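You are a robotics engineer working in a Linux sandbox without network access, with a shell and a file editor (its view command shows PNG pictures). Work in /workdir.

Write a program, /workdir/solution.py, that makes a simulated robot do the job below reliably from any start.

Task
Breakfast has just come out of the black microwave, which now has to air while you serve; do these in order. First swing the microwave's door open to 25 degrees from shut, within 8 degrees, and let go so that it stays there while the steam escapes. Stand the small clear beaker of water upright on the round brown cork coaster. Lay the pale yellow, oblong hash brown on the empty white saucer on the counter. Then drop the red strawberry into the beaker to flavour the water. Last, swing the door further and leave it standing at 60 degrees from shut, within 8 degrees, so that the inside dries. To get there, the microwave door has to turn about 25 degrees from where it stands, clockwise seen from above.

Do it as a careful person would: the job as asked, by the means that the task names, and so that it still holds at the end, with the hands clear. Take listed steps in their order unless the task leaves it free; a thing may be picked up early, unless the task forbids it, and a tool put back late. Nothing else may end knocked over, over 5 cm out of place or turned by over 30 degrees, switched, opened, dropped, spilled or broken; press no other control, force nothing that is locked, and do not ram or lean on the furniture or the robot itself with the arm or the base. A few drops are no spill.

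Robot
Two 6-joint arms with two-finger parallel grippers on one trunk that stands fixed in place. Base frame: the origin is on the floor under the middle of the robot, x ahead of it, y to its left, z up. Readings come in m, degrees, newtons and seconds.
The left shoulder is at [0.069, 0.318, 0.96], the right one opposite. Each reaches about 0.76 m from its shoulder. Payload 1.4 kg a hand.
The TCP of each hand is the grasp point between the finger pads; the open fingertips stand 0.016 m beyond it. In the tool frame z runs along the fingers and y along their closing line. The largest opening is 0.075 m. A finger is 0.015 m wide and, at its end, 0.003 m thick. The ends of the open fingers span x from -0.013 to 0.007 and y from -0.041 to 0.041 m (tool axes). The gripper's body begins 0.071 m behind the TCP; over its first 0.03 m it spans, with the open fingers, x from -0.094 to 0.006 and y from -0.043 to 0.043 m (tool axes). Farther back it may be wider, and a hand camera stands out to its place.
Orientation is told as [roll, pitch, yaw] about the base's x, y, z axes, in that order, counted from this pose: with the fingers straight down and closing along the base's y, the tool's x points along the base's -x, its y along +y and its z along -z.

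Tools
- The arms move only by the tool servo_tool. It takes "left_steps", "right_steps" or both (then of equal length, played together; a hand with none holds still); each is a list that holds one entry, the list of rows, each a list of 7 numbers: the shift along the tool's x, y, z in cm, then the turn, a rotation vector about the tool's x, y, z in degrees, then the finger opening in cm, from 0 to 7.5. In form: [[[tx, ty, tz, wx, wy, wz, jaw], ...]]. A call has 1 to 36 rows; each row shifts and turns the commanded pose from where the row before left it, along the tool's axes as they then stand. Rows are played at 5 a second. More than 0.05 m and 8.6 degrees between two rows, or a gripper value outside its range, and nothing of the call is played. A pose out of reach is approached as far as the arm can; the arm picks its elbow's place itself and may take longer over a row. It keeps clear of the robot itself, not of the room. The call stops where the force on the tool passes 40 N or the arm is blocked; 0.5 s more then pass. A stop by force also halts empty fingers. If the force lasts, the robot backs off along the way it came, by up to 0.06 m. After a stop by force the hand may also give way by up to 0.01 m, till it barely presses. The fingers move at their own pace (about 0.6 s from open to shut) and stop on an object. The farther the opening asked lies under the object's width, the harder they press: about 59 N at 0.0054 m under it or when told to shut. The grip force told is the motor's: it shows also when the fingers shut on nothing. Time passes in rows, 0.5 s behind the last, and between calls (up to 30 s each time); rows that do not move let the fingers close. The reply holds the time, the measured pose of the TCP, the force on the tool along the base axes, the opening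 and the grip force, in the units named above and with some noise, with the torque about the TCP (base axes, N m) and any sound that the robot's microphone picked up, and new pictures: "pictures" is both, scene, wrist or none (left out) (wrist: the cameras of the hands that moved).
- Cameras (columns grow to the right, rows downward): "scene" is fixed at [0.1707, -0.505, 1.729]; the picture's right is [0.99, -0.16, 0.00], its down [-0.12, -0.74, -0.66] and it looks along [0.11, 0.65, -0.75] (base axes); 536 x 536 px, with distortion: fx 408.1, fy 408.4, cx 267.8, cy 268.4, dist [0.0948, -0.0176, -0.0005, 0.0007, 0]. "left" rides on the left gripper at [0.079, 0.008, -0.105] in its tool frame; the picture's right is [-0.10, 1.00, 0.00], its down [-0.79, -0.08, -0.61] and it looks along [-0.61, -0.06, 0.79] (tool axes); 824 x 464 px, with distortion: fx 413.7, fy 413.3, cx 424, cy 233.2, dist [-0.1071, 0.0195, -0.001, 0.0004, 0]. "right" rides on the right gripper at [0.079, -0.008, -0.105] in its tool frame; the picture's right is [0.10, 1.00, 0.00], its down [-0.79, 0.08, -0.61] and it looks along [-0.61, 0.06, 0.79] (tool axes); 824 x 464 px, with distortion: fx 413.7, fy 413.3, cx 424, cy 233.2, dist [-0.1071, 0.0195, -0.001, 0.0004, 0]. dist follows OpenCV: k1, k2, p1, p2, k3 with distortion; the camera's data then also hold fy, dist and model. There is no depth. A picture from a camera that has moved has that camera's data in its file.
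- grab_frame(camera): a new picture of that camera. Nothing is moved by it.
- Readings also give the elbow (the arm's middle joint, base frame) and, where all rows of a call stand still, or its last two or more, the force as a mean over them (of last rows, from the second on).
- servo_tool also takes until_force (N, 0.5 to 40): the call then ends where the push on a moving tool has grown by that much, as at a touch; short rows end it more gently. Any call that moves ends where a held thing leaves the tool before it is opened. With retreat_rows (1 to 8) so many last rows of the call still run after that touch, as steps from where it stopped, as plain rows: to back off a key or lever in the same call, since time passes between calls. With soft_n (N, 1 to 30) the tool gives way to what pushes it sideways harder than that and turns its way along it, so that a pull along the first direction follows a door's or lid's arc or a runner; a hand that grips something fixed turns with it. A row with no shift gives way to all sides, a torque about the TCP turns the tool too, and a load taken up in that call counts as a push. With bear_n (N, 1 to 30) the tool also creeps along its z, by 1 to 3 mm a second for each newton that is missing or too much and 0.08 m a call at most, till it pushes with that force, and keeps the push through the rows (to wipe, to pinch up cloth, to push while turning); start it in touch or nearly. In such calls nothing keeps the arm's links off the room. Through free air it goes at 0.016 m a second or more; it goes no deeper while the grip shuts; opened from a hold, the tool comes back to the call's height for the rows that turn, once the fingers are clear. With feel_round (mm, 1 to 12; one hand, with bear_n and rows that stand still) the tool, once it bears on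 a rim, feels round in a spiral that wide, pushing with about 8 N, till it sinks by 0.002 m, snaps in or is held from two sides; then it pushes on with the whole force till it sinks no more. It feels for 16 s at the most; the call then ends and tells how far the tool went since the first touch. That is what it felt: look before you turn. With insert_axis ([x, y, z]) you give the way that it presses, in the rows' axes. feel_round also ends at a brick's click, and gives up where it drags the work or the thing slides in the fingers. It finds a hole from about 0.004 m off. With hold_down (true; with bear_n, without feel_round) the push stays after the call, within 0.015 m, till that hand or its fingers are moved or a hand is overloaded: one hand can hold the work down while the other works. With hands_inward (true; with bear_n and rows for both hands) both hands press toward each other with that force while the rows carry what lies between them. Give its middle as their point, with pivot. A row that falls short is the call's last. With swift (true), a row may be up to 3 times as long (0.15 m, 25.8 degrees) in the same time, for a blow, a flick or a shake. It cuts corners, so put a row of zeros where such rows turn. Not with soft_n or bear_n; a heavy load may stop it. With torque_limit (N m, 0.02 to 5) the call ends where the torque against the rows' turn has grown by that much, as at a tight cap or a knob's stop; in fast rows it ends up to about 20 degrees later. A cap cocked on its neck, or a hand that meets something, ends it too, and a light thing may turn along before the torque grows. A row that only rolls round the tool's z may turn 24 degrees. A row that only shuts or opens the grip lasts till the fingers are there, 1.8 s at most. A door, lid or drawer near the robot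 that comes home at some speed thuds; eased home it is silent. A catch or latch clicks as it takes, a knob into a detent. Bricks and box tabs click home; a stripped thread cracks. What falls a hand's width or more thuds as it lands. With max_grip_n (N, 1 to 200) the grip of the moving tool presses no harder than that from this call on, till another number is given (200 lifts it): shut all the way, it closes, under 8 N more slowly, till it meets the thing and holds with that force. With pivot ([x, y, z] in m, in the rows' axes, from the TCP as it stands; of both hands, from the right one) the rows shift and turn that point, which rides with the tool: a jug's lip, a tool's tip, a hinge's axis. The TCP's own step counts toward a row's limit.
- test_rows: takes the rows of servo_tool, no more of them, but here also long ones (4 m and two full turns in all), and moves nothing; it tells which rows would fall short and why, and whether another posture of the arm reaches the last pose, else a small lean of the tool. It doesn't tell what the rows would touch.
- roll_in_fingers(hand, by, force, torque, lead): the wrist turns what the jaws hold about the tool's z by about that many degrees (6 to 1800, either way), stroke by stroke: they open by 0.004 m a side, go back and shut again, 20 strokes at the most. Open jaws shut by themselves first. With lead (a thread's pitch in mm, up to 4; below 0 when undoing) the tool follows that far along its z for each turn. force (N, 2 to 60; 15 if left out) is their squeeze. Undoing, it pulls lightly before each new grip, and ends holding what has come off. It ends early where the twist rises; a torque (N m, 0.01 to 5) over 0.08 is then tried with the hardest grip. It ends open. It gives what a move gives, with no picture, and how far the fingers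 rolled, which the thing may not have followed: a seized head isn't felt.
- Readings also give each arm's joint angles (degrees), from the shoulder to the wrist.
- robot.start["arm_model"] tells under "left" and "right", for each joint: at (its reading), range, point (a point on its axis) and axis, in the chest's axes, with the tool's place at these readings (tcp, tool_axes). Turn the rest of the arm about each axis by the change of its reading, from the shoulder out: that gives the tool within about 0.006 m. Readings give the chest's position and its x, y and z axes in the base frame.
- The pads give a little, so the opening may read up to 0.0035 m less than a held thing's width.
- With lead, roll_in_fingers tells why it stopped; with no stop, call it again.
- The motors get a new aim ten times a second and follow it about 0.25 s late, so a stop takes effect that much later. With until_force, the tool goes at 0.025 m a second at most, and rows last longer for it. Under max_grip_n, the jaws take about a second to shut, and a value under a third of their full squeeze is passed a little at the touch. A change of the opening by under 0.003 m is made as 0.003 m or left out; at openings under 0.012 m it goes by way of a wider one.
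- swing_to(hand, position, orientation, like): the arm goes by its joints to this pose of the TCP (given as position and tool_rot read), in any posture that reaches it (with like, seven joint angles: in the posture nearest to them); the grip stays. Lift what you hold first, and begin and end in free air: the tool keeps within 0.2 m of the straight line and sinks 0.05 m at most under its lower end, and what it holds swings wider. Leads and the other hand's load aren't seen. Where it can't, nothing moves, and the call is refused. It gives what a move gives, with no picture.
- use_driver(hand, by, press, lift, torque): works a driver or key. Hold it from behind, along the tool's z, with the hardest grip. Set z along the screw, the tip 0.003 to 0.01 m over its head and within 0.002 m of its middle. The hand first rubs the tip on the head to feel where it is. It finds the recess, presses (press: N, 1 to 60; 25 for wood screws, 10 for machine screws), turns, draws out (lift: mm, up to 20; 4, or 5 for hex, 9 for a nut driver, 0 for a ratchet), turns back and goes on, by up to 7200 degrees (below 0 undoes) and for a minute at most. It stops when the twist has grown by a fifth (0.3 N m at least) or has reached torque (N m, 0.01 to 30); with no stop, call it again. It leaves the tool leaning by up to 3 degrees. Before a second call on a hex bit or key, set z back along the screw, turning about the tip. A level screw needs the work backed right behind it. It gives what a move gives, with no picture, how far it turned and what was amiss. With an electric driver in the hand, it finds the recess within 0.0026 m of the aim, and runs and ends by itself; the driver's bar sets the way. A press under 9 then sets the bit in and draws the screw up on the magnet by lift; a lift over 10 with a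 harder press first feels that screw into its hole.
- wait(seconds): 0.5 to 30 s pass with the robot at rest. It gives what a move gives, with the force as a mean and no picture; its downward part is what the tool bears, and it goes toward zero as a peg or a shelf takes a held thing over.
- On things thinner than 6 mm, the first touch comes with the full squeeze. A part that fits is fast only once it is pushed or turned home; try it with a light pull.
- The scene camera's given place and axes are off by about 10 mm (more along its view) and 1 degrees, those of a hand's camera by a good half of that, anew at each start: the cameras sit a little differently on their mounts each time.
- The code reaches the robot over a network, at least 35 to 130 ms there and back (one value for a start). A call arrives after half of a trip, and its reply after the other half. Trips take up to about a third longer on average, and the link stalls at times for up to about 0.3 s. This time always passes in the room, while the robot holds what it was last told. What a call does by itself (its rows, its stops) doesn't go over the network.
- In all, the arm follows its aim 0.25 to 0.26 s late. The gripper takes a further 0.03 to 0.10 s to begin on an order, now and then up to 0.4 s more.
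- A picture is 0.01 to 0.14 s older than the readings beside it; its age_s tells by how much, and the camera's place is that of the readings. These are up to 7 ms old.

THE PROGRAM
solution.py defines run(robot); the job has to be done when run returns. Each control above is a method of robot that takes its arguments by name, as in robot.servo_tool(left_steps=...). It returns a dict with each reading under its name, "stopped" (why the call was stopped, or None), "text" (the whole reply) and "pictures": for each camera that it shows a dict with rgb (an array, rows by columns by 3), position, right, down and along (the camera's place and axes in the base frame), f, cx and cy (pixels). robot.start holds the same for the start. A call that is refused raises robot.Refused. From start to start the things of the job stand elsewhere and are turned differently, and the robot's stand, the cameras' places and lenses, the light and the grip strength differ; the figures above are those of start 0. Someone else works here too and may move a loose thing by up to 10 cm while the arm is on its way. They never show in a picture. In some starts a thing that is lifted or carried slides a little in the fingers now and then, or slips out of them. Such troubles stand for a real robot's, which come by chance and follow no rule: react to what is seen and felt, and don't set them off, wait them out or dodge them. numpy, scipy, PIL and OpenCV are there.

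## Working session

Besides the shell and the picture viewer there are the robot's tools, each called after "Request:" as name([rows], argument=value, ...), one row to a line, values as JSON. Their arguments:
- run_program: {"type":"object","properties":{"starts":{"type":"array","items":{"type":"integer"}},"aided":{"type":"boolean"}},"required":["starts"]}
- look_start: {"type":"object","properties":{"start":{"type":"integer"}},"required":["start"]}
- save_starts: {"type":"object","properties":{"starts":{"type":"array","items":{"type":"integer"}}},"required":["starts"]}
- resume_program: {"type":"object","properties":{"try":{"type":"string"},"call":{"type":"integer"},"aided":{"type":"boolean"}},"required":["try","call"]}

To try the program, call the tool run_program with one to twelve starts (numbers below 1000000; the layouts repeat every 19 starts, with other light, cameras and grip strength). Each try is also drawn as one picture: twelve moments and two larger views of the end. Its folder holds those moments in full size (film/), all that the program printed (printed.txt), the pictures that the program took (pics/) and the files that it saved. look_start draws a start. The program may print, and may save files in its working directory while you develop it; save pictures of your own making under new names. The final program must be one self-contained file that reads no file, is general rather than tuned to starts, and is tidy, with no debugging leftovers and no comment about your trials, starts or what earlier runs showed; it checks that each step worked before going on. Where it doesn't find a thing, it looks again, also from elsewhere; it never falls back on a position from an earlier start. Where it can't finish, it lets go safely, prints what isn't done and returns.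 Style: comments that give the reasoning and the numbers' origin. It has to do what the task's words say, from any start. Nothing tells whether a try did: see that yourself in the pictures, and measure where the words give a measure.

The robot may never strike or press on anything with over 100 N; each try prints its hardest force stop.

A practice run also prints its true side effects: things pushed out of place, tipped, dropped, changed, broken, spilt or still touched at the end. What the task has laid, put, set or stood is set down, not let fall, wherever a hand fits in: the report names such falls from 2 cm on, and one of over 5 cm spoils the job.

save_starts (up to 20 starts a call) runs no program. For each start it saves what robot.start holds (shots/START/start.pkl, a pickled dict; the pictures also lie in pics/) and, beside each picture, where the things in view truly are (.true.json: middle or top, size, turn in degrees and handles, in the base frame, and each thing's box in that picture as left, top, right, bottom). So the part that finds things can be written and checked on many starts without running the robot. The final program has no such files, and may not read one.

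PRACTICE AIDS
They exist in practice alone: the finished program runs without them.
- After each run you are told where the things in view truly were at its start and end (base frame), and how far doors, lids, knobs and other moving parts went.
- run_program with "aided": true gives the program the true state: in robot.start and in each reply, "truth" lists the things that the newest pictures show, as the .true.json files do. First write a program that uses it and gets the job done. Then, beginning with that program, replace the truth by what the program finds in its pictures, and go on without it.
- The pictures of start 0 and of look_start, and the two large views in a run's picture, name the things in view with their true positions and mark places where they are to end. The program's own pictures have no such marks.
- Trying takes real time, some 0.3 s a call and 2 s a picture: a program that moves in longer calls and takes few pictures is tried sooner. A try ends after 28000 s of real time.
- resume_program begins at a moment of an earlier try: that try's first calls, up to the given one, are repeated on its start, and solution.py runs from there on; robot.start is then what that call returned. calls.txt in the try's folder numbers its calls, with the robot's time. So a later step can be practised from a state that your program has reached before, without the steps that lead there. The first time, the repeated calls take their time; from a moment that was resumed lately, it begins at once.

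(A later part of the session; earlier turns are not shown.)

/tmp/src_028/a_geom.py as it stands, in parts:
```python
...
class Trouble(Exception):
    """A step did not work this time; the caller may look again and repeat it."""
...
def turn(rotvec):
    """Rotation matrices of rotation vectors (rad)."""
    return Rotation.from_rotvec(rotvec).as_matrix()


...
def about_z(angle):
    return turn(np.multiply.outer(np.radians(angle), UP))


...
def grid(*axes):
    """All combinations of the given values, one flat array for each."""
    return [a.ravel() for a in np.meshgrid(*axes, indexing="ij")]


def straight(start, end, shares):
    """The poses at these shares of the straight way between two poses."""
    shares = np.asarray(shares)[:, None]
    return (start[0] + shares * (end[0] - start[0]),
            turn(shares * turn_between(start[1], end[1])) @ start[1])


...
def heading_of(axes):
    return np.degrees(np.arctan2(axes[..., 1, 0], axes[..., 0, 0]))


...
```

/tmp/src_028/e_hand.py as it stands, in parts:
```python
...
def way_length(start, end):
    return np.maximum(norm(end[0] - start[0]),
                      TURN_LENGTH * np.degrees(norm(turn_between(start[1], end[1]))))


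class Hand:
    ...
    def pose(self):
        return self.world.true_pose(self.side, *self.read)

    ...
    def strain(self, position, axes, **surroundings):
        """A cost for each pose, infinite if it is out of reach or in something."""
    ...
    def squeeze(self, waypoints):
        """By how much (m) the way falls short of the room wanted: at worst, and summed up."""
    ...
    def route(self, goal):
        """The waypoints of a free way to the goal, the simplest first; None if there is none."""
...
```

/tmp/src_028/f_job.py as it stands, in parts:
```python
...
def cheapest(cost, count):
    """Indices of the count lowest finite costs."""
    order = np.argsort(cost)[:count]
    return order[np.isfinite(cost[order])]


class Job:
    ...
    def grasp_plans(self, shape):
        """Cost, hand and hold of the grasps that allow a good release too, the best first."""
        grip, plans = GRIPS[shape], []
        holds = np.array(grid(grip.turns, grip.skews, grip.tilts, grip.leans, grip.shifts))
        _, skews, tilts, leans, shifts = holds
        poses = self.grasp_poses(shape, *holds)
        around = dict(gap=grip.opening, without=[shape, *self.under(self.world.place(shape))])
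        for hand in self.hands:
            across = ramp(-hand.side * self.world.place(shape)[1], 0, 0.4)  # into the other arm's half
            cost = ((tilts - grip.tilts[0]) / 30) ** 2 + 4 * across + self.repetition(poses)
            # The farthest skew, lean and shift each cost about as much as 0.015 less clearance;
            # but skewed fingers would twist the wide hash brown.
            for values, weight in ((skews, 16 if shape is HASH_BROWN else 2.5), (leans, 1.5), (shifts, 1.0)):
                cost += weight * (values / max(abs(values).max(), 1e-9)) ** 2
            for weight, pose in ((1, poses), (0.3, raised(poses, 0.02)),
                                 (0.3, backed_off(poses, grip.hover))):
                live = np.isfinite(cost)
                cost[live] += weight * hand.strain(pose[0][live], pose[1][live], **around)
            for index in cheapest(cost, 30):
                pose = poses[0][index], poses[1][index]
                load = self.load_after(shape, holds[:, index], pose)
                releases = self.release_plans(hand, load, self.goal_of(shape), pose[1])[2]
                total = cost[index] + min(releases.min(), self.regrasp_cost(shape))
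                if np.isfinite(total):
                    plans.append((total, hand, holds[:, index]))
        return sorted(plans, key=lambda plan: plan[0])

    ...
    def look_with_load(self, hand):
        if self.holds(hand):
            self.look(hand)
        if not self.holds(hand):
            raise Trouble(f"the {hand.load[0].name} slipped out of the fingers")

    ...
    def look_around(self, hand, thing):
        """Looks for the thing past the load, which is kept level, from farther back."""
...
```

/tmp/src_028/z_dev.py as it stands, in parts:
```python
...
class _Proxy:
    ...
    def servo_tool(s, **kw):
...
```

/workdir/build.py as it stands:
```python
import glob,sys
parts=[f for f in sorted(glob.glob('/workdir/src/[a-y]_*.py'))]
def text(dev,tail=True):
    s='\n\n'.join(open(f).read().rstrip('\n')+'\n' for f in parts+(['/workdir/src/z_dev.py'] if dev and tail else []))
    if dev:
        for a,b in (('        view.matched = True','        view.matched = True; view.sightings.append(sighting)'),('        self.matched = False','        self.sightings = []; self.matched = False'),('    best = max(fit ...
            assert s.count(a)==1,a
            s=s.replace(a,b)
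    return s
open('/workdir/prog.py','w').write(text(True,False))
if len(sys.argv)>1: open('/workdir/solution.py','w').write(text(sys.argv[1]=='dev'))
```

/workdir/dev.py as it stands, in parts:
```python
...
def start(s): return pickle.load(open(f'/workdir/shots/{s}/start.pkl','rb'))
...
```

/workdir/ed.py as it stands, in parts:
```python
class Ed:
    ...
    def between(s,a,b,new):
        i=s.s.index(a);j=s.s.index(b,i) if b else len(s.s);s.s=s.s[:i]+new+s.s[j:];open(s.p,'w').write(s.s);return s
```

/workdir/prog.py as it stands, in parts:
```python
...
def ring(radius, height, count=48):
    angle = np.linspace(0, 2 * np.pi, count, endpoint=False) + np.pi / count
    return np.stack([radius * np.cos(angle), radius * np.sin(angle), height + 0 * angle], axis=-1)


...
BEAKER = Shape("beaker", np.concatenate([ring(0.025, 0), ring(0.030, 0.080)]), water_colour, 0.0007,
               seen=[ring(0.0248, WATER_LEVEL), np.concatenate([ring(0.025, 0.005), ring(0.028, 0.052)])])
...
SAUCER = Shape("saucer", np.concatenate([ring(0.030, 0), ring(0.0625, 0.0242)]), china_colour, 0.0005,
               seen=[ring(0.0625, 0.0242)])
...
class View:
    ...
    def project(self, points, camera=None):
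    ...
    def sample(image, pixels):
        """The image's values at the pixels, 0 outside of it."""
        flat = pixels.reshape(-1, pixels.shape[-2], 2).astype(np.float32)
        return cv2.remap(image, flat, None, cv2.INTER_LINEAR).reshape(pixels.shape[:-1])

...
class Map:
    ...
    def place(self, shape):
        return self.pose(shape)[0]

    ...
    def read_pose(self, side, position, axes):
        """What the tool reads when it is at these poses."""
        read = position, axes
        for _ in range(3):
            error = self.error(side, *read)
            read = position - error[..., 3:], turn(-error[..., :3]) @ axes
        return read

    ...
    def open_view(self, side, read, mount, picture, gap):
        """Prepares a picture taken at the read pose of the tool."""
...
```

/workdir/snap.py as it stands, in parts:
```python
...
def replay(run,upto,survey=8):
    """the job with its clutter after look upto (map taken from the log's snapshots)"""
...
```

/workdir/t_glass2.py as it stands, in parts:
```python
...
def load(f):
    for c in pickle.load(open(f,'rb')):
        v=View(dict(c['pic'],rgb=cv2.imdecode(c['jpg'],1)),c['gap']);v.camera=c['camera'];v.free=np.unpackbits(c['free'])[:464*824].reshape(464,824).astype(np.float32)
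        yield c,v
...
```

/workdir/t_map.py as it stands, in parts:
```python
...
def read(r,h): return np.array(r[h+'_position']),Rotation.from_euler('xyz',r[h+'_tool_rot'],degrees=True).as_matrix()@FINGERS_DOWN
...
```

Request:
resume_program(try="028_start7605", call=92)

```text
start 7605: the program ran to its end; ended at 202 s after 13 calls; force stops 0; side effects: hash brown is still touched; picture: runs/031_start7605/film.png
truly, at the start (base frame, m): microwave door middle [0.493, 0.676, 1.006], turned to 0.0 degrees (shut 0.0, open 100.0); water beaker middle [0.382, -0.134, 0.89], turned -27.0 degrees; cork coaster middle [0.36, 0.11, 0.853], turned 87.0 degrees; hash brown middle [0.473, 0.182, 0.858], turned -92.0 degrees; side saucer middle [0.384, 0.389, 0.863], turned -91.0 degrees; strawberry middle [0.367, 0.19, 0.865], turned -15.0 degrees; microwave start button middle [0.477, 0.404, 0.901], slid to -0.0 (shut 0.0, open 0.002); microwave stop button middle [0.477, 0.449, 0.901], slid to -0.0 (shut 0.0, open 0.002); microwave time dial middle [0.468, 0.427, 1.012], turned to 0.0 degrees (shut 0.0, open 330.0); funnel middle [0.6, -0.223, 0.97], turned -90.0 degrees; stone coaster middle [0.556, 0.117, 0.888], turned -90.0 degrees; stone coaster middle [0.556, 0.117, 0.877], turned -90.0 degrees; stone coaster middle [0.557, 0.115, 0.899], turned -90.0 degrees; stone coaster middle [0.556, 0.115, 0.91], turned -90.0 degrees; saucer middle [0.618, 0.27, 0.863], turned -80.0 degrees; stone coaster middle [0.557, 0.114, 0.866], turned -90.0 degrees
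truly, at the end (base frame, m): microwave door middle [0.415, 0.687, 1.006], turned to 23.7 degrees (shut 0.0, open 100.0); water beaker middle [0.359, 0.111, 0.896], turned -26.0 degrees; cork coaster middle [0.36, 0.11, 0.853], turned 86.0 degrees; hash brown middle [0.381, 0.387, 0.893], turned -114.0 degrees; side saucer middle [0.384, 0.389, 0.863], turned -91.0 degrees; strawberry middle [0.367, 0.19, 0.865], turned -15.0 degrees; microwave start button middle [0.477, 0.404, 0.901], slid to -0.0 (shut 0.0, open 0.002); microwave stop button middle [0.477, 0.449, 0.901], slid to -0.0 (shut 0.0, open 0.002); microwave time dial middle [0.468, 0.427, 1.012], turned to 0.0 degrees (shut 0.0, open 330.0); saucer middle [0.618, 0.27, 0.863], turned -80.0 degrees; coffee dripper middle [0.623, 0.268, 0.946], turned -20.0 degrees; stone coaster middle [0.556, 0.117, 0.888], turned -90.0 degrees; stone coaster middle [0.556, 0.117, 0.877], turned -90.0 degrees; stone coaster middle [0.556, 0.115, 0.91], turned -90.0 degrees; stone coaster middle [0.557, 0.115, 0.899], turned -90.0 degrees; stone coaster middle [0.557, 0.114, 0.866], turned -90.0 degrees
truly, parts that move: microwave door turns from 0 (shut) to 100 (open) degrees: 0 at the start, 0 to 23.8 on the way, 23.7 at the end; microwave start button slides from 0 (shut) to 2 (open) mm: -0 at the start, -0 to -0 on the way, -0 at the end; microwave stop button slides from 0 (shut) to 2 (open) mm: -0 at the start, -0 to -0 on the way, -0 at the end; microwave time dial turns from 0 (shut) to 330 (open) degrees: 0 at the start, 0 to 0 on the way, 0 at the end; microwave turntable turns from 0 (shut) to 90 (open) degrees: 0 at the start, 0 to 0 on the way, 0 at the end
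165.2 [0.4918, 0.2401, 0.8708] 0.0684 0.0 None
172.8 [0.4907, 0.2407, 0.8703] 0.0555 3.0 None
174.7 [0.4877, 0.2413, 0.8895] 0.0555 2.5 None
175.5 [0.4918, 0.2407, 0.8955] 0.0555 2.8 None
183.4 [0.3156, 0.3307, 0.9878] 0.0555 2.3 None
186.2 [0.3759, 0.3772, 0.911] 0.0555 2.4 None
201.8 [0.3756, 0.3773, 0.9103] 0.0555 3.0 None
```

```bash
cd /workdir && cp /tmp/solution_028.py solution.py && sed -n 122,134p runs/025_start5701/log.txt | cut -c1-220; python - <<'EOF'
import glob,re
# final grip calls of all gentle grasps
for d in sorted(glob.glob('runs/02[2-8]_*')):
    try: L=open(d+'/log.txt').read().split('\n')
    except: continue
    out=[]
    for i,l in enumerate(L):
        if "jaw0.0" in l and ("'max_grip_n': 1.54" in l or "'max_grip_n': 1.0" in l):
            a=re.search(r'gap (\S+) (\S+)',L[i-1]).groups();b=re.search(r'gap (\S+) (\S+)',l).groups()
            out.append('%s/%s>%s/%s'%(a[0][3:],a[1],b[0][3:],b[1]))
    print(d[14:],*out,end=' ; ')
EOF
```

```text
 #81 t143.6 l n1 jaw5.7 [0.4932 0.232  0.8702] err [1.1 0.1 1.1] 0.5 F [-1.0, -0.2, 1.1] gap 0.0569 0.1 {'max_grip_n': 200}  
 #82 t144.4 l n1 jaw6.2 [0.4933 0.232  0.8701] err [1.2 0.1 1. ] 0.5 F [0.0, 0.4, 2.0] gap 0.0619 0.1 {'max_grip_n': 200}  
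 #83 t145.2 l n1 jaw5.6 [0.4928 0.2322 0.87  ] err [0.7 0.3 0.9] 0.5 F [0.3, 0.3, 2.0] gap 0.0562 0.2 {'max_grip_n': 200}  
 #84 t146.2 l n1 jaw6.2 [0.4952 0.2317 0.8708] err [ 3.1 -0.2  1.7] 1.0 F [1.2, 0.4, 2.7] gap 0.0619 0.1 {'max_grip_n': 200}  
 #85 t147.2 l n1 jaw5.6 [0.4938 0.2321 0.8702] err [1.7 0.2 1.1] 0.7 F [0.2, -0.4, 2.3] gap 0.0558 0.0 {'max_grip_n': 200}  
 #86 t148.0 l n1 jaw6.1 [0.4957 0.2329 0.8705] err [3.6 1.  1.4] 1.1 F [-1.9, -0.5, 2.1] gap 0.0608 0.0 {'max_grip_n': 200}  
 #87 t149.0 l n1 jaw5.5 [0.4947 0.2324 0.8704] err [2.6 0.5 1.3] 0.8 F [1.4, -1.1, 2.5] gap 0.0547 0.1 {'max_grip_n': 200}  
 #88 t150.0 l n1 jaw6.0 [0.4949 0.2326 0.8706] err [2.8 0.7 1.5] 1.0 F [-0.9, 0.3, 2.0] gap 0.0598 0.0 {'max_grip_n': 200}  
 #89 t151.0 l n1 jaw5.4 [0.4948 0.2327 0.8706] err [2.7 0.8 1.5] 0.9 F [-1.7, -0.6, 1.2] gap 0.054 0.7 {'max_grip_n': 200}  
 #90 t151.8 l n1 jaw5.9 [0.4949 0.2327 0.8706] err [2.8 0.8 1.5] 0.9 F [-0.7, 0.5, 2.1] gap 0.059 0.1 {'max_grip_n': 200}  
 #91 t152.6 l n1 jaw5.3 [0.4944 0.2328 0.8705] err [2.3 0.9 1.4] 0.8 F [-1.6, 0.2, 1.0] gap 0.0522 5.9 {'max_grip_n': 200}  
 #92 t154.1 l n2 jaw0.0 [0.4944 0.232  0.8703] err [2.3 0.1 1.2] 0.8 F [-1.2, 0.0, 1.7] gap 0.0518 21.3 {'max_grip_n': 1.54}  
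>> set_down 
1900 54/3.2>54/2.7 322/2.5>322/2.5 ; 1902 53/4.5>53/4.7 312/2.1>312/2.3 ; 1903 542/2.8>542/3.2 32/2.1>32/2.5 ; 1904 541/2.8>541/3.1 323/2.0>323/1.4 ; 1905 532/2.5>532/2.9 319/2.4>319/2.2 ; 1909 544/2.4>544/2.5 316/2.1>32/1.9 ; 1901 ; 1906 ; 1907 536/2.6>536/2.6 316/4.7>316/4.2 ; 1908 ; 1910 ; 1911 ; 1912 ; 1913 ; 1914 ; 1916 ; 1917 ; 1918 ; 3808 53/5.3>53/5.4 325/1.6>325/1.6 ; 3810 546/2.2>546/2.1 315/3.8>315/4.2 ; 3811 519/6.1>521/5.4 314/4.6>314/4.8 ; 3813 528/5.4>528/4.9 322/1.7>323/2.2 ; 3816 536/2.4>536/3.1 318/2.5>318/1.5 ; 3817 536/2.2>536/2.6 31/4.7>313/5.0 ; 3818 528/5.3>528/5.0 328/1.7>328/1.7 ; 5701 522/5.9>518/21.3 317/2.2>317/2.0 ; 5703 527/3.4>528/3.9 314/4.9>314/5.5 ; 5706 532/5.0>532/5.1 528/3.0>528/3.0 52/4.9>52/4.9 332/1.7>332/1.2 ; 5711 534/2.2>534/1.6 323/1.6>323/1.6 ; 5712 538/3.0>538/2.7 53/2.3>53/3.0 528/3.4>528/2.6 325/1.6>325/1.6 ; 5714 532/2.2>532/2.3 326/2.0>326/1.8 ; 5715 519/5.6>519/5.8 324/1.7>324/2.0 ; 5718 527/3.2>527/2.6 325/2.5>325/2.5 ; 12 ; 1904 ; 3811 ; 5706 ; 5711 ; 5715 ; 7601 54/3.0>54/2.7 322/1.8>322/2.1 ; 7603 542/2.2>542/2.7 518/7.6>522/5.8 326/2.3>326/1.7 ; 7606 543/2.4>543/2.9 319/4.0>319/4.4 ; 7611 524/3.3>524/3.5 325/2.0>325/2.5 ; 7612 539/3.0>539/2.8 326/1.9>326/1.8 ; 7614 531/5.1>531/4.4 322/2.2>322/2.2 ; 7615 529/3.4>528/2.5 533/2.8>533/2.2 324/2.0>324/2.2 ; 7618 556/2.9>556/3.0 328/1.8>328/2.1 ; 7600 541/2.5>541/2.4 329/1.8>329/1.5 ; 7602 539/2.7>539/2.6 316/1.8>316/2.1 325/2.0>325/2.0 ; 7604 537/3.2>537/3.1 311/3.9>311/4.2 ; 7605 558/2.5>558/2.3 324/1.9>324/1.0 ; 7607 531/5.3>531/6.0 324/1.7>324/2.0 ; 7608 54/2.6>54/3.0 322/2.2>322/2.0 ; 7609 537/2.3>537/2.6 32/1.9>32/2.0 ; 7610 54/2.8>54/3.5 325/2.2>325/2.4 ; 
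```

```bash
cd /workdir; cat > solution.py <<'EOF'
def run(robot):
    def go(rows,**k):
        r=robot.servo_tool(left_steps=[rows],**k);print(r["time"],r["left_finger_gap"],r["left_grip_force"],r["stopped"])
    z=[0.]*6
    go([z+[0]]*2,max_grip_n=1.54)
    go([z+[0]]*2)
    go([z+[6.8]]*2)
    go([[0,0,-2,0,0,0,6.8]]*2)
EOF
```

```text
(no output)
```

Request:
resume_program(try="025_start5701", call=91)

```text
start 5701: the program ran to its end; ended at 157 s after 4 calls; force stops 0; side effects: none; picture: runs/032_start5701/film.png
truly, at the start (base frame, m): microwave door middle [0.493, 0.626, 1.006], turned to 0.0 degrees (shut 0.0, open 100.0); water beaker middle [0.427, -0.03, 0.89], turned -67.0 degrees; cork coaster middle [0.405, 0.101, 0.853], turned -177.0 degrees; hash brown middle [0.49, 0.234, 0.858], turned -94.0 degrees; side saucer middle [0.369, 0.248, 0.863], turned -113.0 degrees; strawberry middle [0.542, -0.022, 0.865], turned -55.0 degrees; microwave start button middle [0.477, 0.355, 0.901], slid to -0.0 (shut 0.0, open 0.002); microwave stop button middle [0.477, 0.399, 0.901], slid to -0.0 (shut 0.0, open 0.002); microwave time dial middle [0.468, 0.377, 1.012], turned to 0.0 degrees (shut 0.0, open 330.0); stone coaster middle [0.565, 0.067, 0.888], turned -90.0 degrees; stone coaster middle [0.565, 0.067, 0.877], turned -90.0 degrees; saucer middle [0.627, 0.22, 0.863], turned -80.0 degrees; stone coaster middle [0.566, 0.065, 0.899], turned -90.0 degrees; stone coaster middle [0.565, 0.065, 0.91], turned -90.0 degrees; stone coaster middle [0.566, 0.064, 0.866], turned -90.0 degrees; stone coaster middle [0.568, 0.064, 0.855], turned -90.0 degrees
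truly, at the end (base frame, m): microwave door middle [0.411, 0.638, 1.006], turned to 25.0 degrees (shut 0.0, open 100.0); water beaker middle [0.403, 0.1, 0.896], turned -67.0 degrees; cork coaster middle [0.405, 0.101, 0.853], turned -177.0 degrees; hash brown middle [0.493, 0.234, 0.858], turned -94.0 degrees; side saucer middle [0.368, 0.248, 0.863], turned -114.0 degrees; strawberry middle [0.542, -0.022, 0.865], turned -55.0 degrees; microwave start button middle [0.477, 0.355, 0.901], slid to -0.0 (shut 0.0, open 0.002); saucer middle [0.627, 0.22, 0.863], turned -80.0 degrees; coffee dripper middle [0.632, 0.218, 0.946], turned -20.0 degrees; microwave stop button middle [0.477, 0.399, 0.901], slid to -0.0 (shut 0.0, open 0.002); stone coaster middle [0.565, 0.067, 0.888], turned -90.0 degrees; stone coaster middle [0.565, 0.067, 0.877], turned -90.0 degrees; stone coaster middle [0.566, 0.065, 0.899], turned -90.0 degrees; stone coaster middle [0.565, 0.065, 0.91], turned -90.0 degrees; stone coaster middle [0.566, 0.064, 0.866], turned -90.0 degrees; stone coaster middle [0.568, 0.064, 0.855], turned -90.0 degrees
truly, parts that move: microwave door turns from 0 (shut) to 100 (open) degrees: 0 at the start, 0 to 25 on the way, 25 at the end; microwave start button slides from 0 (shut) to 2 (open) mm: -0 at the start, -0 to -0 on the way, -0 at the end; microwave stop button slides from 0 (shut) to 2 (open) mm: -0 at the start, -0 to -0 on the way, -0 at the end; microwave time dial turns from 0 (shut) to 330 (open) degrees: 0 at the start, 0 to 0 on the way, 0 at the end; microwave turntable turns from 0 (shut) to 90 (open) degrees: 0 at the start, 0 to 0 on the way, 0 at the end
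154.1 0.0518 20.3 None
155.1 0.0518 6.3 None
156.1 0.068 0.0 None
157.1 0.068 0.1 None
```

```bash
cd /workdir && cp /tmp/solution_028.py solution.py && cat src/d_room.py && cat fake.py && cat fk.sh
```

```text
# ---------------------------------------------------------------------------- obstacles

class Clutter:
    """The unknown things on the counter: a block from which each picture carves what it
    shows to be empty, namely the whole line of sight to every pixel of bare counter."""
    STEP = 0.005
    CORNER = np.array([0.33, -0.40, 0.0])  # z counts from the counter
    SIZE = (90, 146, 56)  # up to x = 0.78, to the microwave's side, and 0.28 high

    def __init__(self, world):
        self.world = world
        self.heights = np.full(self.SIZE[:2], self.SIZE[2])  # in steps
        self.black = np.ones(self.SIZE, bool)  # cells that every picture has shown black
        self.solid = np.ones(self.SIZE, bool)
        self.field = None

    def centres(self, cells):
        return self.CORNER + (cells + 0.5) * self.STEP + self.world.level * UP

    def empty_out(self, cells):
        """Things stand on the counter, so a column ends at its lowest empty cell."""
        self.black[tuple(cells.T)] = False
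        np.minimum.at(self.heights, tuple(cells[:, :2].T), cells[:, 2])

    def carve(self, view):
        world = self.world
        light, red, blue = view.channels
        shade = np.clip(light, -0.9, 0.15)
        bare = (light > -1.1) & (abs(red + 0.13 * shade) < 0.09) & (abs(blue - 0.17 * shade) < 0.09)
        # An erosion by about 2 mm removes speckles, and allows for the error of the camera's place.
        patch = np.ones((2 * round(0.55 / max(view.camera[0][2] - world.level, 0.1)) + 1,) * 2)
        bare = cv2.erode(bare.astype(np.uint8), patch) * view.free
        # Stone can have the counter's colour, but it is mottled: its brightness curves both ways
        # at once, by 90 and more on this scale, where edges and shadows stay under 55.
        soft = cv2.GaussianBlur(light, (0, 0), len(patch) / 5)
        xx, yy, xy = (cv2.Sobel(soft, -1, *orders) for orders in ((2, 0), (0, 2), (1, 1)))
        mottle = np.minimum(25 * patch.size * np.sqrt(abs(xx * yy - xy ** 2)), 255)
        bare *= cv2.medianBlur(mottle.astype(np.uint8), 3 * len(patch)) < 62
        if world.things[BEAKER] in world.standing():  # its milky wall has that colour too
            bare *= 1 - view.cover(world.points(BEAKER))
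        # Black is what is dark over a wide patch, unlike the stripes of the wooden boards.
        lit = ndimage.grey_closing(cv2.medianBlur((light > -1.8).astype(np.uint8), 5), 3 * len(patch))
        lit = cv2.erode(lit, patch) * view.free
        # The line of sight to a known thing is empty as far as that thing, and so is its foot.
        empty_to = np.where(bare, 9.0, 0.0).astype(np.float32)
        floor = np.argwhere(self.solid[..., :1])
        spots = self.centres(floor)[:, :2]
        for thing in world.standing():
            corners = world.points(thing.shape)
            if thing.fresh and view.depth(corners).min() > 0.03:
                empty_to = np.maximum(empty_to, view.cover(corners) * view.free
                                      * np.float32(np.median(view.depth(corners))))
            foot = cv2.convexHull(corners[:, :2].astype(np.float32))
            for index in np.flatnonzero(norm(spots - corners[:, :2].mean(axis=0)) < 0.08):
                if cv2.pointPolygonTest(foot, tuple(spots[index]), True) > -0.006:
                    self.empty_out(floor[[index]])
        for cells in np.array_split(np.argwhere(self.solid), 16):  # in portions, to save memory
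            points = self.centres(cells)
            column, row = np.round(view.project(points)).astype(int).T
            depth = view.depth(points)
            inside = ((column >= 0) & (column < view.size[0]) & (row >= 0) & (row < view.size[1])
                      & (depth > 0.03))
            cells, pixels = cells[inside], (row[inside], column[inside])
            self.black[tuple(cells.T)] &= lit[pixels] == 0
            self.empty_out(cells[depth[inside] < empty_to[pixels]])
        heights = ndimage.grey_opening(self.heights, 3)  # no thing is thinner than 3 steps
        # But the black coffee dripper overhangs its foot, by up to 9 steps at its rim, 24 steps up.
        for level in range(self.SIZE[2]):
            aside = ndimage.distance_transform_edt(heights <= level) if heights.max() > level else np.inf
            self.solid[..., level] &= aside <= min(level / 2, 9) * (level < 24) * self.black[..., level]
        self.field = None

    def distance(self, points):
        if self.field is None:
            # Before a black background an overhang comes out too wide, so it counts as 2 steps less.
            solid = ndimage.grey_opening(self.solid, (3, 3, 1))
            self.field = (np.minimum(ndimage.distance_transform_edt(np.cumprod(solid, axis=2) == 0),
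                                     ndimage.distance_transform_edt(~solid) + 2) - 0.5) * self.STEP
        cells = (points - self.CORNER - self.world.level * UP) / self.STEP - 0.5
        within = np.clip(cells, 0, np.array(self.SIZE) - 1)
        inner = ndimage.map_coordinates(self.field, np.moveaxis(within, -1, 0), order=1)
        return np.where(inner > 0, np.hypot(inner, norm(cells - within) * self.STEP),
                        inner + norm(cells - within) * self.STEP)


def box_distance(points, low, high):
    beyond = np.maximum(np.subtract(low, points), np.subtract(points, high))
    return norm(np.maximum(beyond, 0)) + np.minimum(beyond.max(axis=-1), 0)


def post_distance(points, foot, radius, height):
    """Distance to an upright cylinder."""
    offset = points - foot
    return box_distance(np.stack([norm(offset[..., :2]), offset[..., 2]], axis=-1),
                        [-1, 0], [radius, height])


# The kitchen in the microwave's axes (low and high corner), measured in the scene pictures.
FURNITURE = (
    OVEN_BOX,
    ([-0.023, -0.462, 0.14], [0.0, -0.42, 0.184]),  # the microwave's dial
    ([0.05, -2.0, 0.37], [1.0, 1.0, 2.0]),  # wall cabinet
    ([-0.08, -2.0, 0.26], [1.0, -1.15, 2.0]),  # shelf in the right corner
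    ([-0.14, 0.0, 0.0], [1.0, 1.0, 0.16]),  # what stands left of the microwave
    ([-2.0, 0.12, -1.0], [1.0, 1.0, 2.0]),  # left wall
    ([-2.0, -0.6, -1.0], [-0.60, 1.0, 0.36]),  # stove and kettle behind the left arm
)
COUNTER_BOX = ([-0.185, -2.0, -1.0], [1.0, 1.0, 0.0])
BEAKER_MARGIN = 0.01  # a touch on its rim tips it, so it gets room for all errors together
# The robot's own stand (base frame): the plate under the arms and the camera mast.
ROBOT_STAND = (([-0.3, -0.5, 0.0], [0.13, 0.5, 0.9]), ([-0.03, -0.03, 0.0], [0.03, 0.03, 2.0]))

# The hand as spheres (x, y, z, radius) in tool axes, from the given sizes and from pictures.
# A finger's sections: z, far edge x (the near edge is at 0.007) and thickness.
FINGER_SECTIONS = ((0.0145, -0.005, 0.003), (0.007, -0.011, 0.005), (-0.003, -0.019, 0.007),
                   (-0.012, -0.026, 0.009), (-0.021, -0.035, 0.012), (-0.031, -0.045, 0.016),
                   (-0.042, -0.059, 0.020), (-0.053, -0.077, 0.023))
FINGER_SPHERES = np.array([[x, thick / 2, z, thick / 2] for z, far, thick in FINGER_SECTIONS
                           for x in (0.007 - thick / 2, far + thick / 2)]
                          + [[x, 0.013, -0.064, 0.013] for x in (-0.035, -0.083)]  # its base
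                          + [[x, 0.021, -0.062, 0.006] for x in (0.002, -0.089)])  # and outer corners
BODY_SPHERES = np.array([[x, y, -0.082, 0.022] for x in (-0.075, -0.044, -0.013) for y in (-0.024, 0.024)]
                        + [[-0.044, 0, -0.125, 0.036], [-0.044, 0, -0.166, 0.036],  # wrist motors
                           [0.02, 0, -0.12, 0.022], [0.055, 0, -0.12, 0.022], [0.091, 0, -0.118, 0.029]])


def arm_spheres(side, position, axes, gap, load=np.zeros((0, 4))):
    """Centres (one row of them per pose) and radii of the load, the hand and the arm."""
    finger = FINGER_SPHERES + [0, gap / 2, 0, 0]
    tool = np.concatenate([load, finger, finger * [1, -1, 1, 1], BODY_SPHERES])
    chain = Chain(side, joints_for(side, position, axes))
    links = [(chain.wrist - 0.06 * chain.flap, 0.04), (chain.knuckle, 0.04)]
    links += [(chain.knuckle + share * (chain.bend - chain.knuckle), 0.036) for share in (0.2, 0.4, 0.6, 0.8)]
    links += [(chain.elbow + share * (chain.shoulder - chain.elbow), 0.045) for share in np.linspace(0, 1, 5)]
    centres = np.concatenate([position[:, None] + tool[:, :3] @ np.swapaxes(axes, 1, 2),
                              np.stack([centre for centre, _ in links], axis=1)], axis=1)
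    return centres, np.concatenate([tool[:, 3], [radius for _, radius in links]])


def load_spheres(shape, position, axes):
    """A held thing at this pose in the tool, as small spheres on its surface."""
    points = shape.points[::max(len(shape.points) // 24, 1)] @ axes.T + position
    if shape is BEAKER:  # its points are two rings, so the wall between them is added
        points = np.concatenate([points, (points[:12] + points[12:]) / 2])
    return np.concatenate([points, np.full((len(points), 1), 0.001)], axis=1)


class Room:
    """Answers how far an arm is from everything that it must not touch."""
    # Before the microwave is found, it is taken to stand as near as the arms have room for.
    NEAREST_OVEN = (np.array([0.42, 0.80, COUNTER_HEIGHT]), np.eye(3))

    def __init__(self, world):
        self.world = world
        self.clutter = None

    def distance(self, points, without, door_angles):
        world = self.world
        hinge, axes = world.pose(OVEN) if world.oven.known else self.NEAREST_OVEN
        local = (points - hinge) @ axes
        parts = [box_distance(local, *box) for box in FURNITURE]
        on_door = local @ about_z(-door_angles)
        parts.append(box_distance(on_door, *DOOR_BOX))
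        if HANDLE not in without:
            parts.append(post_distance(on_door, HANDLE_AT + HANDLE_FOOT * UP, HANDLE_RADIUS,
                                       HANDLE_TOP - HANDLE_FOOT))
        for thing in world.standing():
            if thing.shape not in without:
                shape = thing.shape
                position, turned = world.pose(shape)
                if shape is HASH_BROWN:
                    parts.append(box_distance((points - position) @ turned,
                                              shape.points.min(axis=0), shape.points.max(axis=0)))
                else:
                    parts.append(post_distance(points, position, shape.radius, shape.height)
                                 - BEAKER_MARGIN * (shape is BEAKER))
        # Before the survey, anything as tall as the beaker may stand anywhere on the counter.
        parts.append(self.clutter.distance(points) if self.clutter else
                     box_distance(local, COUNTER_BOX[0], [1.0, 1.0, BEAKER.height]))
        return np.min(parts, axis=0), box_distance(local, *COUNTER_BOX)

    def clearance(self, hand, position, axes, gap=None, load=None, without=(), door_angles=None):
        """The least distance for each tool pose.

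        The fingers and their load are meant to come close to the counter, so for them it
        counts as 0.015 farther away than it is, as long as they are above it.
        """
        load = hand.load_spheres() if load is None else load
        centres, radii = arm_spheres(hand.side, position, axes, hand.gap if gap is None else gap, load)
        door_angles = self.world.door_angle if door_angles is None else door_angles
        others, counter = self.distance(centres, without, door_angles)
        counter = counter - radii
        gripping = len(load) + 2 * len(FINGER_SPHERES)
        counter[:, :gripping] += 0.015 * (counter[:, :gripping] > -0.004)
        parts = [others - radii, counter]
        # The robot itself: its stand, the other arm, and the hand against its own upper arm.
        parts += [box_distance(centres[:, :-2], *box) - radii[:-2] for box in ROBOT_STAND]
        other_centres, other_radii = hand.other.spheres()
        thick = other_radii > 0.01
        parts += [norm(centres - centre) - radii - radius - 0.02
                  for centre, radius in zip(other_centres[0, thick], other_radii[thick])]
        parts += [norm(centres[:, :-11] - centres[:, link, None]) - radii[:-11] - radii[link]
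                  for link in (-1, -2, -3, -4)]
        return np.min([part.min(axis=1) for part in parts], axis=0)
"""Kinematic stand-in for planning tests: perfect arm, map filled from the true layout."""
import sys,time
from dev import *
import prog as S
from prog import *
NAME={'cork coaster':COASTER,'side saucer':SAUCER,'hash brown':HASH_BROWN,'strawberry':STRAWBERRY,'water beaker':BEAKER}
JOINT_DRAG[:]=1e-6
import os;SW=float(os.environ.get('SW',0))
class Fake:
    def __init__(s,st):
        s.start=st;s.p={h:(np.array(st[h+'_position']),Rotation.from_euler('xyz',st[h+'_tool_rot'],degrees=True).as_matrix()@FINGERS_DOWN) for h in('left','right')};s.gap={'left':.075,'right':.075};s.rows=0;s.calls=0;s.trace=[]
    def servo_tool(s,left_steps=None,right_steps=None,**kw):
        h='left' if left_steps else 'right';p,R=s.p[h];rows=(left_steps or right_steps)[0];assert len(rows)<=36
        for r in rows:
            assert norm(np.array(r[:3]))<=5 and norm(np.array(r[3:6]))<=8.6,r
            p=p+R@np.array(r[:3])/100;R=R@turn(np.radians(r[3:6]));s.trace.append((h,p,R))
        s.p[h]=p,R;s.gap[h]=r[6]/100 or (.059 if kw.get('max_grip_n')==15 else .014 if abs(s.gap[h]-.042)<1e-4 else s.gap[h]);s.rows+=len(rows);s.calls+=1
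        o={'stopped':None,'text':'','left_grip_force':0,'right_grip_force':0}
        for h in s.p: o.update({h+'_position':s.p[h][0],h+'_tool_rot':Rotation.from_matrix(s.p[h][1]@FINGERS_DOWN).as_euler('xyz',degrees=True),h+'_finger_gap':s.gap[h]})
        return o
def setup(n,move=None):
    T=truth(n);rb=Fake(start(n));job=Job(rb);w=job.world
    def look(hand,shot=None):
        for t in [*w.things.values(),w.oven]: t.fresh=True
    job.look=look
    for h in job.hands:
        def gg(width,force,h=h): h.jaw=0;rb.gap[h.name]=h.gap=width
        h.grasp_gently=gg
    pu=job.pick_up;done=[]
    def pick(shape):
        h=pu(shape)
        if shape is BEAKER and SW and not done:
            done.append(1)
            _,p,A=h.load;tcp,tool=h.pose;f=upright_frame(tool);pin=-(tool@p)@f+[0,0,.018]
            h.load=shape,-tool.T@f@about_y(SW)@pin,about_y(SW)@A
        return h
    job.pick_up=pick
    cf=job.confirm
    def conf(hand,thing):
        if thing.shape is STRAWBERRY: thing.held=thing.known=True
        else: thing.held=False;thing.known=True
    job.confirm=conf
    for h in job.hands:
        h.move(raised(h.pose,max(.97-h.pose[0][2],0)),step=TRAVEL)
    job.park(job.right)
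    for h in job.hands:
        for pose in listed(SURVEY[h.name]): h.travel([pose])
        job.park(h)
    pv=T['microwave door']['pivot'];w.reset(w.oven.slot,[*pv[:2],0,0],[0]*4);w.oven.known=True
    for k,sh in NAME.items():
        c=np.array(T[k]['centre'])+(about_z(T[k]['yaw'])@[.0046,0,0] if sh is STRAWBERRY else 0)
        w.put(w.things[sh],c,T[k]['yaw'],.001)
    cl=job.room.clutter=Clutter(w);X,Y=np.meshgrid(*[cl.CORNER[i]+(np.arange(cl.SIZE[i])+.5)*cl.STEP for i in(0,1)],indexing='ij');H=np.zeros(X.shape)
    dy=pv[1]-.818;hx=T['hash brown']['centre'][0]
    fx=T['funnel']['centre'][0] if 'funnel' in T else pv[0]+.15
    sx=T['stone coaster']['centre'][0] if 'stone coaster' in T else {10:.588}.get(n,fx-.044)
    dx=T['saucer']['centre'][0] if 'saucer' in T else fx+.017
    for cx,cy,r,h in((sx,.066+dy,.048,.08),(dx,.22+dy,.085,.026),(dx,.22+dy,.055,.125),(dx+.01,.205+dy,.025,.19),(fx,-.273+dy,.055,.06),(fx,-.273+dy,.012,.24)): H=np.maximum(H,h*(np.hypot(X-cx,Y-cy)<r))
    H=np.maximum(H,.26*((X>fx-.012)&(Y>-.21+dy)&(Y<0+dy)))
    cl.heights=np.ceil(H/cl.STEP).astype(int);cl.solid=np.arange(cl.SIZE[2])<cl.heights[...,None];cl.field=None
    return job,rb
if __name__=='__main__':
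  for n in map(int,sys.argv[1:]):
    t0=time.time();job,rb=setup(n);out=[]
    def desc(h):
        p,R=h.pose;z=R[:,2];y=R[:,1];return '%s h%.0f t%.0f j%.0f'%(h.name[0],np.degrees(np.arctan2(-y[0],y[1])),np.degrees(np.arccos(-z[2])),joint_room(h.joints(p[None],R[None]))[0])
    for h in job.hands:
        def sj(o,h=h,f=h.set_jaw,**kw):
            if o==0 or (h.jaw==0): 
                p,R=h.pose;wo=[HANDLE]+[t.shape for t in job.world.things.values() if norm((job.world.place(t.shape)-p)[:2])<.03]
                out.append(('[' if o==0 else '')+desc(h)+' c%.0f'%(1000*job.room.clearance(h,p[None],R[None],without=wo,gap=max(o,h.gap))[0])+('>' if o==0 else ']'))
            f(o,**kw)
        h.set_jaw=sj
    ok=[job.attempt(s) for s in(lambda:job.swing_door(25),lambda:job.serve(BEAKER),lambda:job.serve(HASH_BROWN),lambda:job.serve(STRAWBERRY),lambda:job.swing_door(60))]
    print(n,''.join('+' if o else '-' for o in ok),'%.0fs %dc %dr'%(time.time()-t0,rb.calls,rb.rows),''.join(out),flush=True)
#!/bin/bash
# all layouts through the stand-in; prints only summary lines and counts of troubles
cd /workdir; export OMP_NUM_THREADS=1
python fake.py 0 1 2 3 4 5 6 7 8 9 > o1.txt 2>&1 &
python fake.py 10 11 12 13 14 15 16 17 18 > o2.txt 2>&1; wait
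cat o1.txt o2.txt | awk '/^Trouble/{t[$0]++;next}{s="";for(k in t)s=s" {"t[k]"x"substr(k,9,40)"}";delete t;print substr($0,1,'${1:-170}') s}' | head -40
```

```bash
cd /workdir && cat > tmp_a.py <<'EOF'
from ed import Ed
e=Ed('e_hand.py')
e.between('''        lowest = min(start[0][2], goal[0][2])
''','''        worst, _, vias = min(tried''','''        low, high = np.sort([start[0], goal[0]], axis=0)

        def rated(vias):
            """A load stays low and back from the counter's edge, where a slip does least harm."""
            worst, short = self.squeeze([start, *vias, goal])
            astray = sum(max(low[0] - x, 0) + 0.3 * max(z - high[2], 0) for (x, _, z), _ in vias)
            return worst, short + 0.2 * astray * bool(self.load), vias

        best = rated(list(zip(*straight(start, goal, [0.2, 0.5, 0.8]))))
        for _ in range(700):
            size = self.random.choice([0.005, 0.015, 0.04])
            shift = self.random.normal(0, size, 3)
            turned = turn(self.random.normal(0, size * 6, 3) * [tipping, tipping, 1])
            chosen = self.random.random(3) < 0.5
            vias = [(np.maximum(via[0] + shift, [-1, -1, low[2]]), turned @ via[1]) if moved else via
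                    for via, moved in zip(best[2], chosen)]
            best = min(best, rated(vias), key=lambda way: way[1])
            if best[1] == 0:
                break
''')
EOF
cat ed.py; python tmp_a.py; sed -n '/Otherwise three/,/def rise/p' src/e_hand.py; sed -n '/^class Hand/,/def send/p' src/e_hand.py; grep -n "def way_length" -A6 src/a_geom.py
```

```text
class Ed:
    def __init__(s,f): s.p='/workdir/src/'+f;s.s=open(s.p).read()
    def __call__(s,a,b):
        assert s.s.count(a)==1,(s.s.count(a),a)
        s.s=s.s.replace(a,b);open(s.p,'w').write(s.s);return s
    def between(s,a,b,new):
        i=s.s.index(a);j=s.s.index(b,i) if b else len(s.s);s.s=s.s[:i]+new+s.s[j:];open(s.p,'w').write(s.s);return s
        # Otherwise three waypoints are moved about at random, and what frees the way is kept.
        # Water may only be turned about the vertical.
        tipping = 0 if self.load and self.load[0] is BEAKER else 0.6
        low, high = np.sort([start[0], goal[0]], axis=0)

        def rated(vias):
            """A load stays low and back from the counter's edge, where a slip does least harm."""
            worst, short = self.squeeze([start, *vias, goal])
            astray = sum(max(low[0] - x, 0) + 0.3 * max(z - high[2], 0) for (x, _, z), _ in vias)
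            return worst, short + 0.2 * astray * bool(self.load), vias

        best = rated(list(zip(*straight(start, goal, [0.2, 0.5, 0.8]))))
        for _ in range(700):
            size = self.random.choice([0.005, 0.015, 0.04])
            shift = self.random.normal(0, size, 3)
            turned = turn(self.random.normal(0, size * 6, 3) * [tipping, tipping, 1])
            chosen = self.random.random(3) < 0.5
            vias = [(np.maximum(via[0] + shift, [-1, -1, low[2]]), turned @ via[1]) if moved else via
                    for via, moved in zip(best[2], chosen)]
            best = min(best, rated(vias), key=lambda way: way[1])
            if best[1] == 0:
                break
        worst, _, vias = min(tried + [best], key=lambda way: way[0])
        return vias + [goal] if worst <= 0 else None

    def rise(self, height):
class Hand:
    """One arm. Its methods take true poses and turn them into readings with the map."""

    def __init__(self, robot, name, room):
        self.robot, self.name, self.room, self.world = robot, name, room, room.world
        self.side = 1 if name == "left" else -1
        self.other = None
        self.note(robot.start)
        self.start_afresh()
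        self.jaw = self.gap
        self.mount = None  # the camera's position and axes in the tool
        self.load = None  # the held shape, and its position and axes in the tool
        self.trail = None  # the poses of the last move
        self.leaning = False  # whether the last reply told of a link that touched something
        self.random = np.random.default_rng(0)

    def start_afresh(self):
        """At the start and after a stop, the servo's aim is taken to be where the tool is."""
        self.wanted = self.read  # what the tool should read after the rows so far
        self.aim = self.read  # where these rows have put the servo's aim, to get it there
        self.drift = np.zeros(6)  # the way (-1 to 1) that each joint has last been going
        self.sag = np.zeros(6)  # degrees by which the aim has to lead, apart from friction

    def note(self, reply):
        angles = reply[self.name + "_tool_rot"]
        self.read = (np.array(reply[self.name + "_position"], float),
                     Rotation.from_euler("xyz", angles, degrees=True).as_matrix() @ FINGERS_DOWN)
        self.gap = float(np.clip(reply[self.name + "_finger_gap"], 0, WIDE_OPEN))
        self.grip_force = reply[self.name + "_grip_force"]

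    @property
    def pose(self):
        return self.world.true_pose(self.side, *self.read)

    def load_spheres(self):
        if not self.load:
            return np.zeros((0, 4))
        shape, position, axes = self.load
        # The beaker's foot must not catch on anything if it slides down on the way.
        sunk = position - BEAKER_SLIDE * (shape is BEAKER) * axes[:, 2]
        return np.concatenate([load_spheres(*self.load), load_spheres(shape, sunk, axes)[:12]])

    def spheres(self):
        position, axes = self.pose
        return arm_spheres(self.side, position[None], axes[None], self.gap, self.load_spheres())

    def joints(self, position, axes):
        return joints_for(self.side, *self.world.read_pose(self.side, position, axes))

    # ------------------------------------------------------------------------- the servo

    def send(self, rows, **options):
```

```bash
cd /workdir && cat > tmp_a.py <<'EOF'
from ed import Ed
e=Ed('e_hand.py')
e("            return worst, short + 0.2 * astray * bool(self.load), vias","            return worst, short + 10 * max(worst, 0) + 0.2 * astray * bool(self.load), vias")
e('''        self.load = None  # the held shape, and its position and axes in the tool
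''','''        self.load = None  # the held shape, and its position and axes in the tool
        self.view = None  # its camera's last
''')
e=Ed('f_job.py')
e('''        view = self.world.open_view(hand.side, read, hand.mount, picture, gap)
''','''        view = hand.view = self.world.open_view(hand.side, read, hand.mount, picture, gap)
''')
e.between('''    def look_around(self, hand, thing):''','''        raise Trouble(f"the {thing.name} is not to be seen past''','''    def look_around(self, hand, thing):
        """Looks for the thing past the load, which is kept level, from where it shows best."""
        (tcp, tool), place = hand.pose, self.world.place(thing.shape)
        steps = np.linspace(-0.12, 0.12, 9)
        *shift, swing = grid(steps, steps, (0.02, 0.05), (0, 25, -25))
        poses = position, axes = tcp + np.stack(shift, axis=-1), about_z(swing) @ tool
        cost = hand.strain(*poses) + 15 * way_length(hand.pose, poses)
        cost += 30 * np.maximum(place[0] - position[:, 0], 0)  # toward the counter's edge
        # Its surroundings count too, for it may have been moved.
        for weight, points in ((8, self.world.points(thing.shape)), (6, place + ring(0.09, 0))):
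            pixels = hand.view.project((points - position[:, None]) @ axes, hand.mount)
            cost -= weight * hand.view.sample(hand.view.free, pixels).mean(axis=1)
        for _ in range(4):
            best = cheapest(cost, 6)
            taken = best[hand.travel([(position[index], axes[index]) for index in best])]
            self.look_with_load(hand)
            if thing.fresh:
                return
            cost[way_length((position[taken], axes[taken]), poses) < 0.08] = np.inf
''')
e("leans=(0, 6, -6), shifts=(0, 0.01, -0.01)),","leans=(0, 3, -3, 6, -6), shifts=(0, 0.01, -0.01)),")
EOF
python tmp_a.py; grep -n "way_length" src/a_geom.py src/e_hand.py | head -3; grep -n "def way_length" -A5 src/*.py; python build.py; cat > tmp_b.py <<'EOF'
from snap import *
import time
for run,n,sh in (('028_start7602',27,BEAKER),('025_start5712',None,SAUCER)):
    if n is None:
        L=open('runs/'+run+'/log.txt').read();i=L.index('>> look_around');import re;n=int(re.findall(r'LOOK (\d+)',L[:i])[-1])
    job,h,v,T=replay(run,n);th=job.world.things[sh];th.fresh=False
    print(run,n,h.load[0].name,h.pose[0].round(3),job.world.place(sh).round(3),th.known)
    def travel(goals):
        for i,g in enumerate(goals):
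            if h.route(g):
                h.read=job.world.read_pose(h.side,*g);px=v.project((job.world.points(sh)-g[0])@g[1],h.mount)
                print(i,g[0].round(3),round(heading_of(g[1]@np.eye(3)[:,[1,0,2]])),'shown %.2f'%v.sample(v.free,px[None]).mean(),px.mean(0).round());return i
        raise Trouble('no way')
    h.travel=travel;job.look_with_load=lambda hand:None
    try: job.look_around(h,th)
    except Trouble as t: print(t)
EOF
python tmp_b.py
```

```text
src/e_hand.py:19:def way_length(start, end):
src/e_hand.py:106:            parts = int(way_length(self.aim, aim) / LONGEST_ROW) + 1
src/e_hand.py:120:            count = int(np.ceil(way_length(start, goal) / step)) + 2
src/e_hand.py:19:def way_length(start, end):
src/e_hand.py-20-    return np.maximum(norm(end[0] - start[0]),
src/e_hand.py-21-                      TURN_LENGTH * np.degrees(norm(turn_between(start[1], end[1]))))
src/e_hand.py-22-
src/e_hand.py-23-
src/e_hand.py-24-class Hand:
028_start7602 27 strawberry [0.385 0.103 0.973] [0.38  0.108 0.853] True
0 [0.385 0.043 0.993] 18 shown 0.90 [461.  69.]
0 [ 0.295 -0.017  0.993] 43 shown 1.00 [684. 150.]
0 [0.295 0.013 1.023] 18 shown 1.00 [607.  93.]
0 [0.295 0.073 0.993] 43 shown 0.58 [566. 255.]
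the beaker is not to be seen past the strawberry
025_start5712 21 hash brown [0.331 0.263 0.911] [0.331 0.264 0.85 ] True
0 [0.421 0.173 0.931] 155 shown 1.00 [661. 170.]
0 [0.421 0.203 0.931] 180 shown 0.82 [597. 199.]
0 [0.331 0.263 0.931] 180 shown 0.53 [415. 115.]
0 [0.361 0.233 0.961] 155 shown 0.64 [497. 101.]
the saucer is not to be seen past the hash brown
```

```bash
cd /workdir && sed -i 's/(leans, 1.5), (shifts, 1.0)):/(leans, 2.2), (shifts, 1.0)):/' src/f_job.py && python build.py && time ./fk.sh 200; awk 'length>110 {print FILENAME": "FNR}' src/[a-y]*.py
```

```text
0 +++++ 20s 79c 622r [l h10 t65 j38 c18>l h-15 t65 j12 c19]r h12 t30 j33 c39]l h-87 t0 j30 c20]r h27 t40 j47 c58][l h35 t75 j17 c10>l h15 t75 j2 c13]
1 +++++ 17s 76c 581r [l h10 t65 j38 c18>l h-15 t65 j12 c19]r h12 t30 j31 c49]l h66 t15 j34 c33]r h81 t30 j24 c76][l h35 t75 j17 c10>l h15 t75 j2 c13]
2 +++++ 9s 77c 593r [l h10 t65 j38 c18>l h-15 t65 j12 c19]r h12 t30 j35 c47]l h50 t10 j35 c35]r h102 t35 j23 c83][l h35 t75 j17 c10>l h15 t75 j2 c13]
3 +++++ 63s 92c 760r [l h10 t65 j38 c18>l h-15 t65 j12 c19]r h48 t30 j25 c54][l h99 t10 j12 c21>l h19 t10 j11 c20]l h19 t38 j35 c34]l h-136 t10 j16 c109][l h35 t75 j17 c10>l h15 t75 j2 c13] {1x this hold leaves too little room, so th}
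4 +++++ 17s 77c 596r [l h0 t65 j40 c22>l h-10 t65 j13 c18]r h48 t30 j26 c27]l h100 t0 j22 c25]r h52 t30 j16 c56][l h35 t75 j22 c10>l h15 t75 j3 c13]
5 +++++ 28s 79c 611r [l h0 t65 j40 c22>l h-10 t65 j13 c18]r h12 t30 j35 c22]l h128 t5 j13 c17]l h-39 t48 j39 c102][l h35 t75 j22 c10>l h15 t75 j3 c13]
6 +++++ 34s 79c 652r [l h10 t65 j38 c18>l h-15 t65 j12 c19]r h0 t30 j33 c57]l h121 t20 j4 c16]r h89 t30 j21 c59][l h35 t75 j17 c10>l h15 t75 j2 c13]
7 +++++ 34s 76c 613r [l h10 t65 j38 c18>l h-15 t65 j12 c19]r h60 t30 j23 c55]l h25 t25 j48 c23]l h-134 t10 j16 c91][l h35 t75 j17 c10>l h15 t75 j2 c13]
8 +++++ 10s 74c 574r [l h10 t65 j38 c18>l h-15 t65 j12 c19]r h12 t30 j34 c49]l h50 t10 j36 c28]l h14 t10 j19 c93][l h35 t75 j17 c10>l h15 t75 j2 c13]
9 +++++ 32s 77c 624r [l h10 t65 j38 c18>l h-15 t65 j12 c19]r h36 t30 j48 c36]l h-86 t10 j30 c32]l h-27 t10 j18 c78][l h35 t75 j17 c10>l h15 t75 j2 c13]
10 +++++ 22s 78c 626r [l h10 t65 j38 c18>l h-15 t65 j12 c19]r h60 t30 j26 c41]l h-4 t46 j27 c27]l h-26 t10 j23 c92][l h35 t75 j17 c10>l h15 t75 j2 c13]
11 +++++ 23s 77c 638r [l h0 t55 j41 c23>l h-10 t55 j21 c19]r h36 t30 j36 c57]l h11 t30 j34 c22]r h29 t40 j47 c84][l h25 t75 j24 c10>l h20 t75 j2 c10]
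12 +++++ 26s 74c 572r [l h0 t55 j44 c23>l h-10 t55 j22 c19]r h36 t30 j49 c57]l h80 t15 j29 c28]l h-14 t10 j19 c57][l h25 t75 j12 c4>l h20 t75 j1 c10]
13 +++++ 16s 75c 553r [l h10 t65 j38 c18>l h-15 t65 j12 c19]r h0 t30 j44 c57]l h40 t15 j40 c24]l h-26 t20 j28 c109][l h35 t75 j17 c10>l h15 t75 j2 c13]
14 +++++ 29s 77c 596r [l h10 t65 j38 c18>l h-15 t65 j12 c19]r h12 t30 j36 c57]l h60 t15 j38 c20]r h91 t30 j25 c89][l h35 t75 j17 c10>l h15 t75 j2 c13]
15 +++++ 51s 92c 763r [l h10 t65 j38 c18>l h-15 t65 j12 c19]r h60 t30 j23 c39][l h79 t5 j20 c25>l h9 t5 j17 c20]l h19 t30 j42 c22]l h-6 t10 j23 c87][l h35 t75 j17 c10>l h15 t75 j2 c13] {1x this hold leaves too little room, so th}
16 +++++ 33s 75c 567r [l h0 t55 j44 c23>l h-10 t55 j22 c19]r h22 t30 j41 c35]l h32 t30 j40 c17]l h-120 t0 j15 c108][l h25 t75 j12 c4>l h20 t75 j1 c10]
17 +++++ 34s 74c 586r [l h0 t65 j40 c22>l h-10 t65 j13 c18]r h12 t30 j27 c41]l h60 t10 j35 c28]l h-19 t10 j22 c85][l h35 t75 j22 c10>l h15 t75 j3 c13]
18 +++++ 24s 90c 725r [l h0 t65 j40 c22>l h-10 t65 j13 c18]r h36 t30 j26 c44][l h90 t15 j16 c20>l h10 t15 j43 c22]l h30 t25 j53 c6]l h-11 t10 j21 c74][l h35 t75 j22 c10>l h15 t75 j3 c13] {1x this hold leaves too little room, so th}
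real	4m24.621s
user	8m38.745s
sys	0m0.443s
```

```bash
cd /workdir && python build.py dev && rm -rf /tmp/src_033 && cp -r src /tmp/src_033
```

```text
(no output)
```

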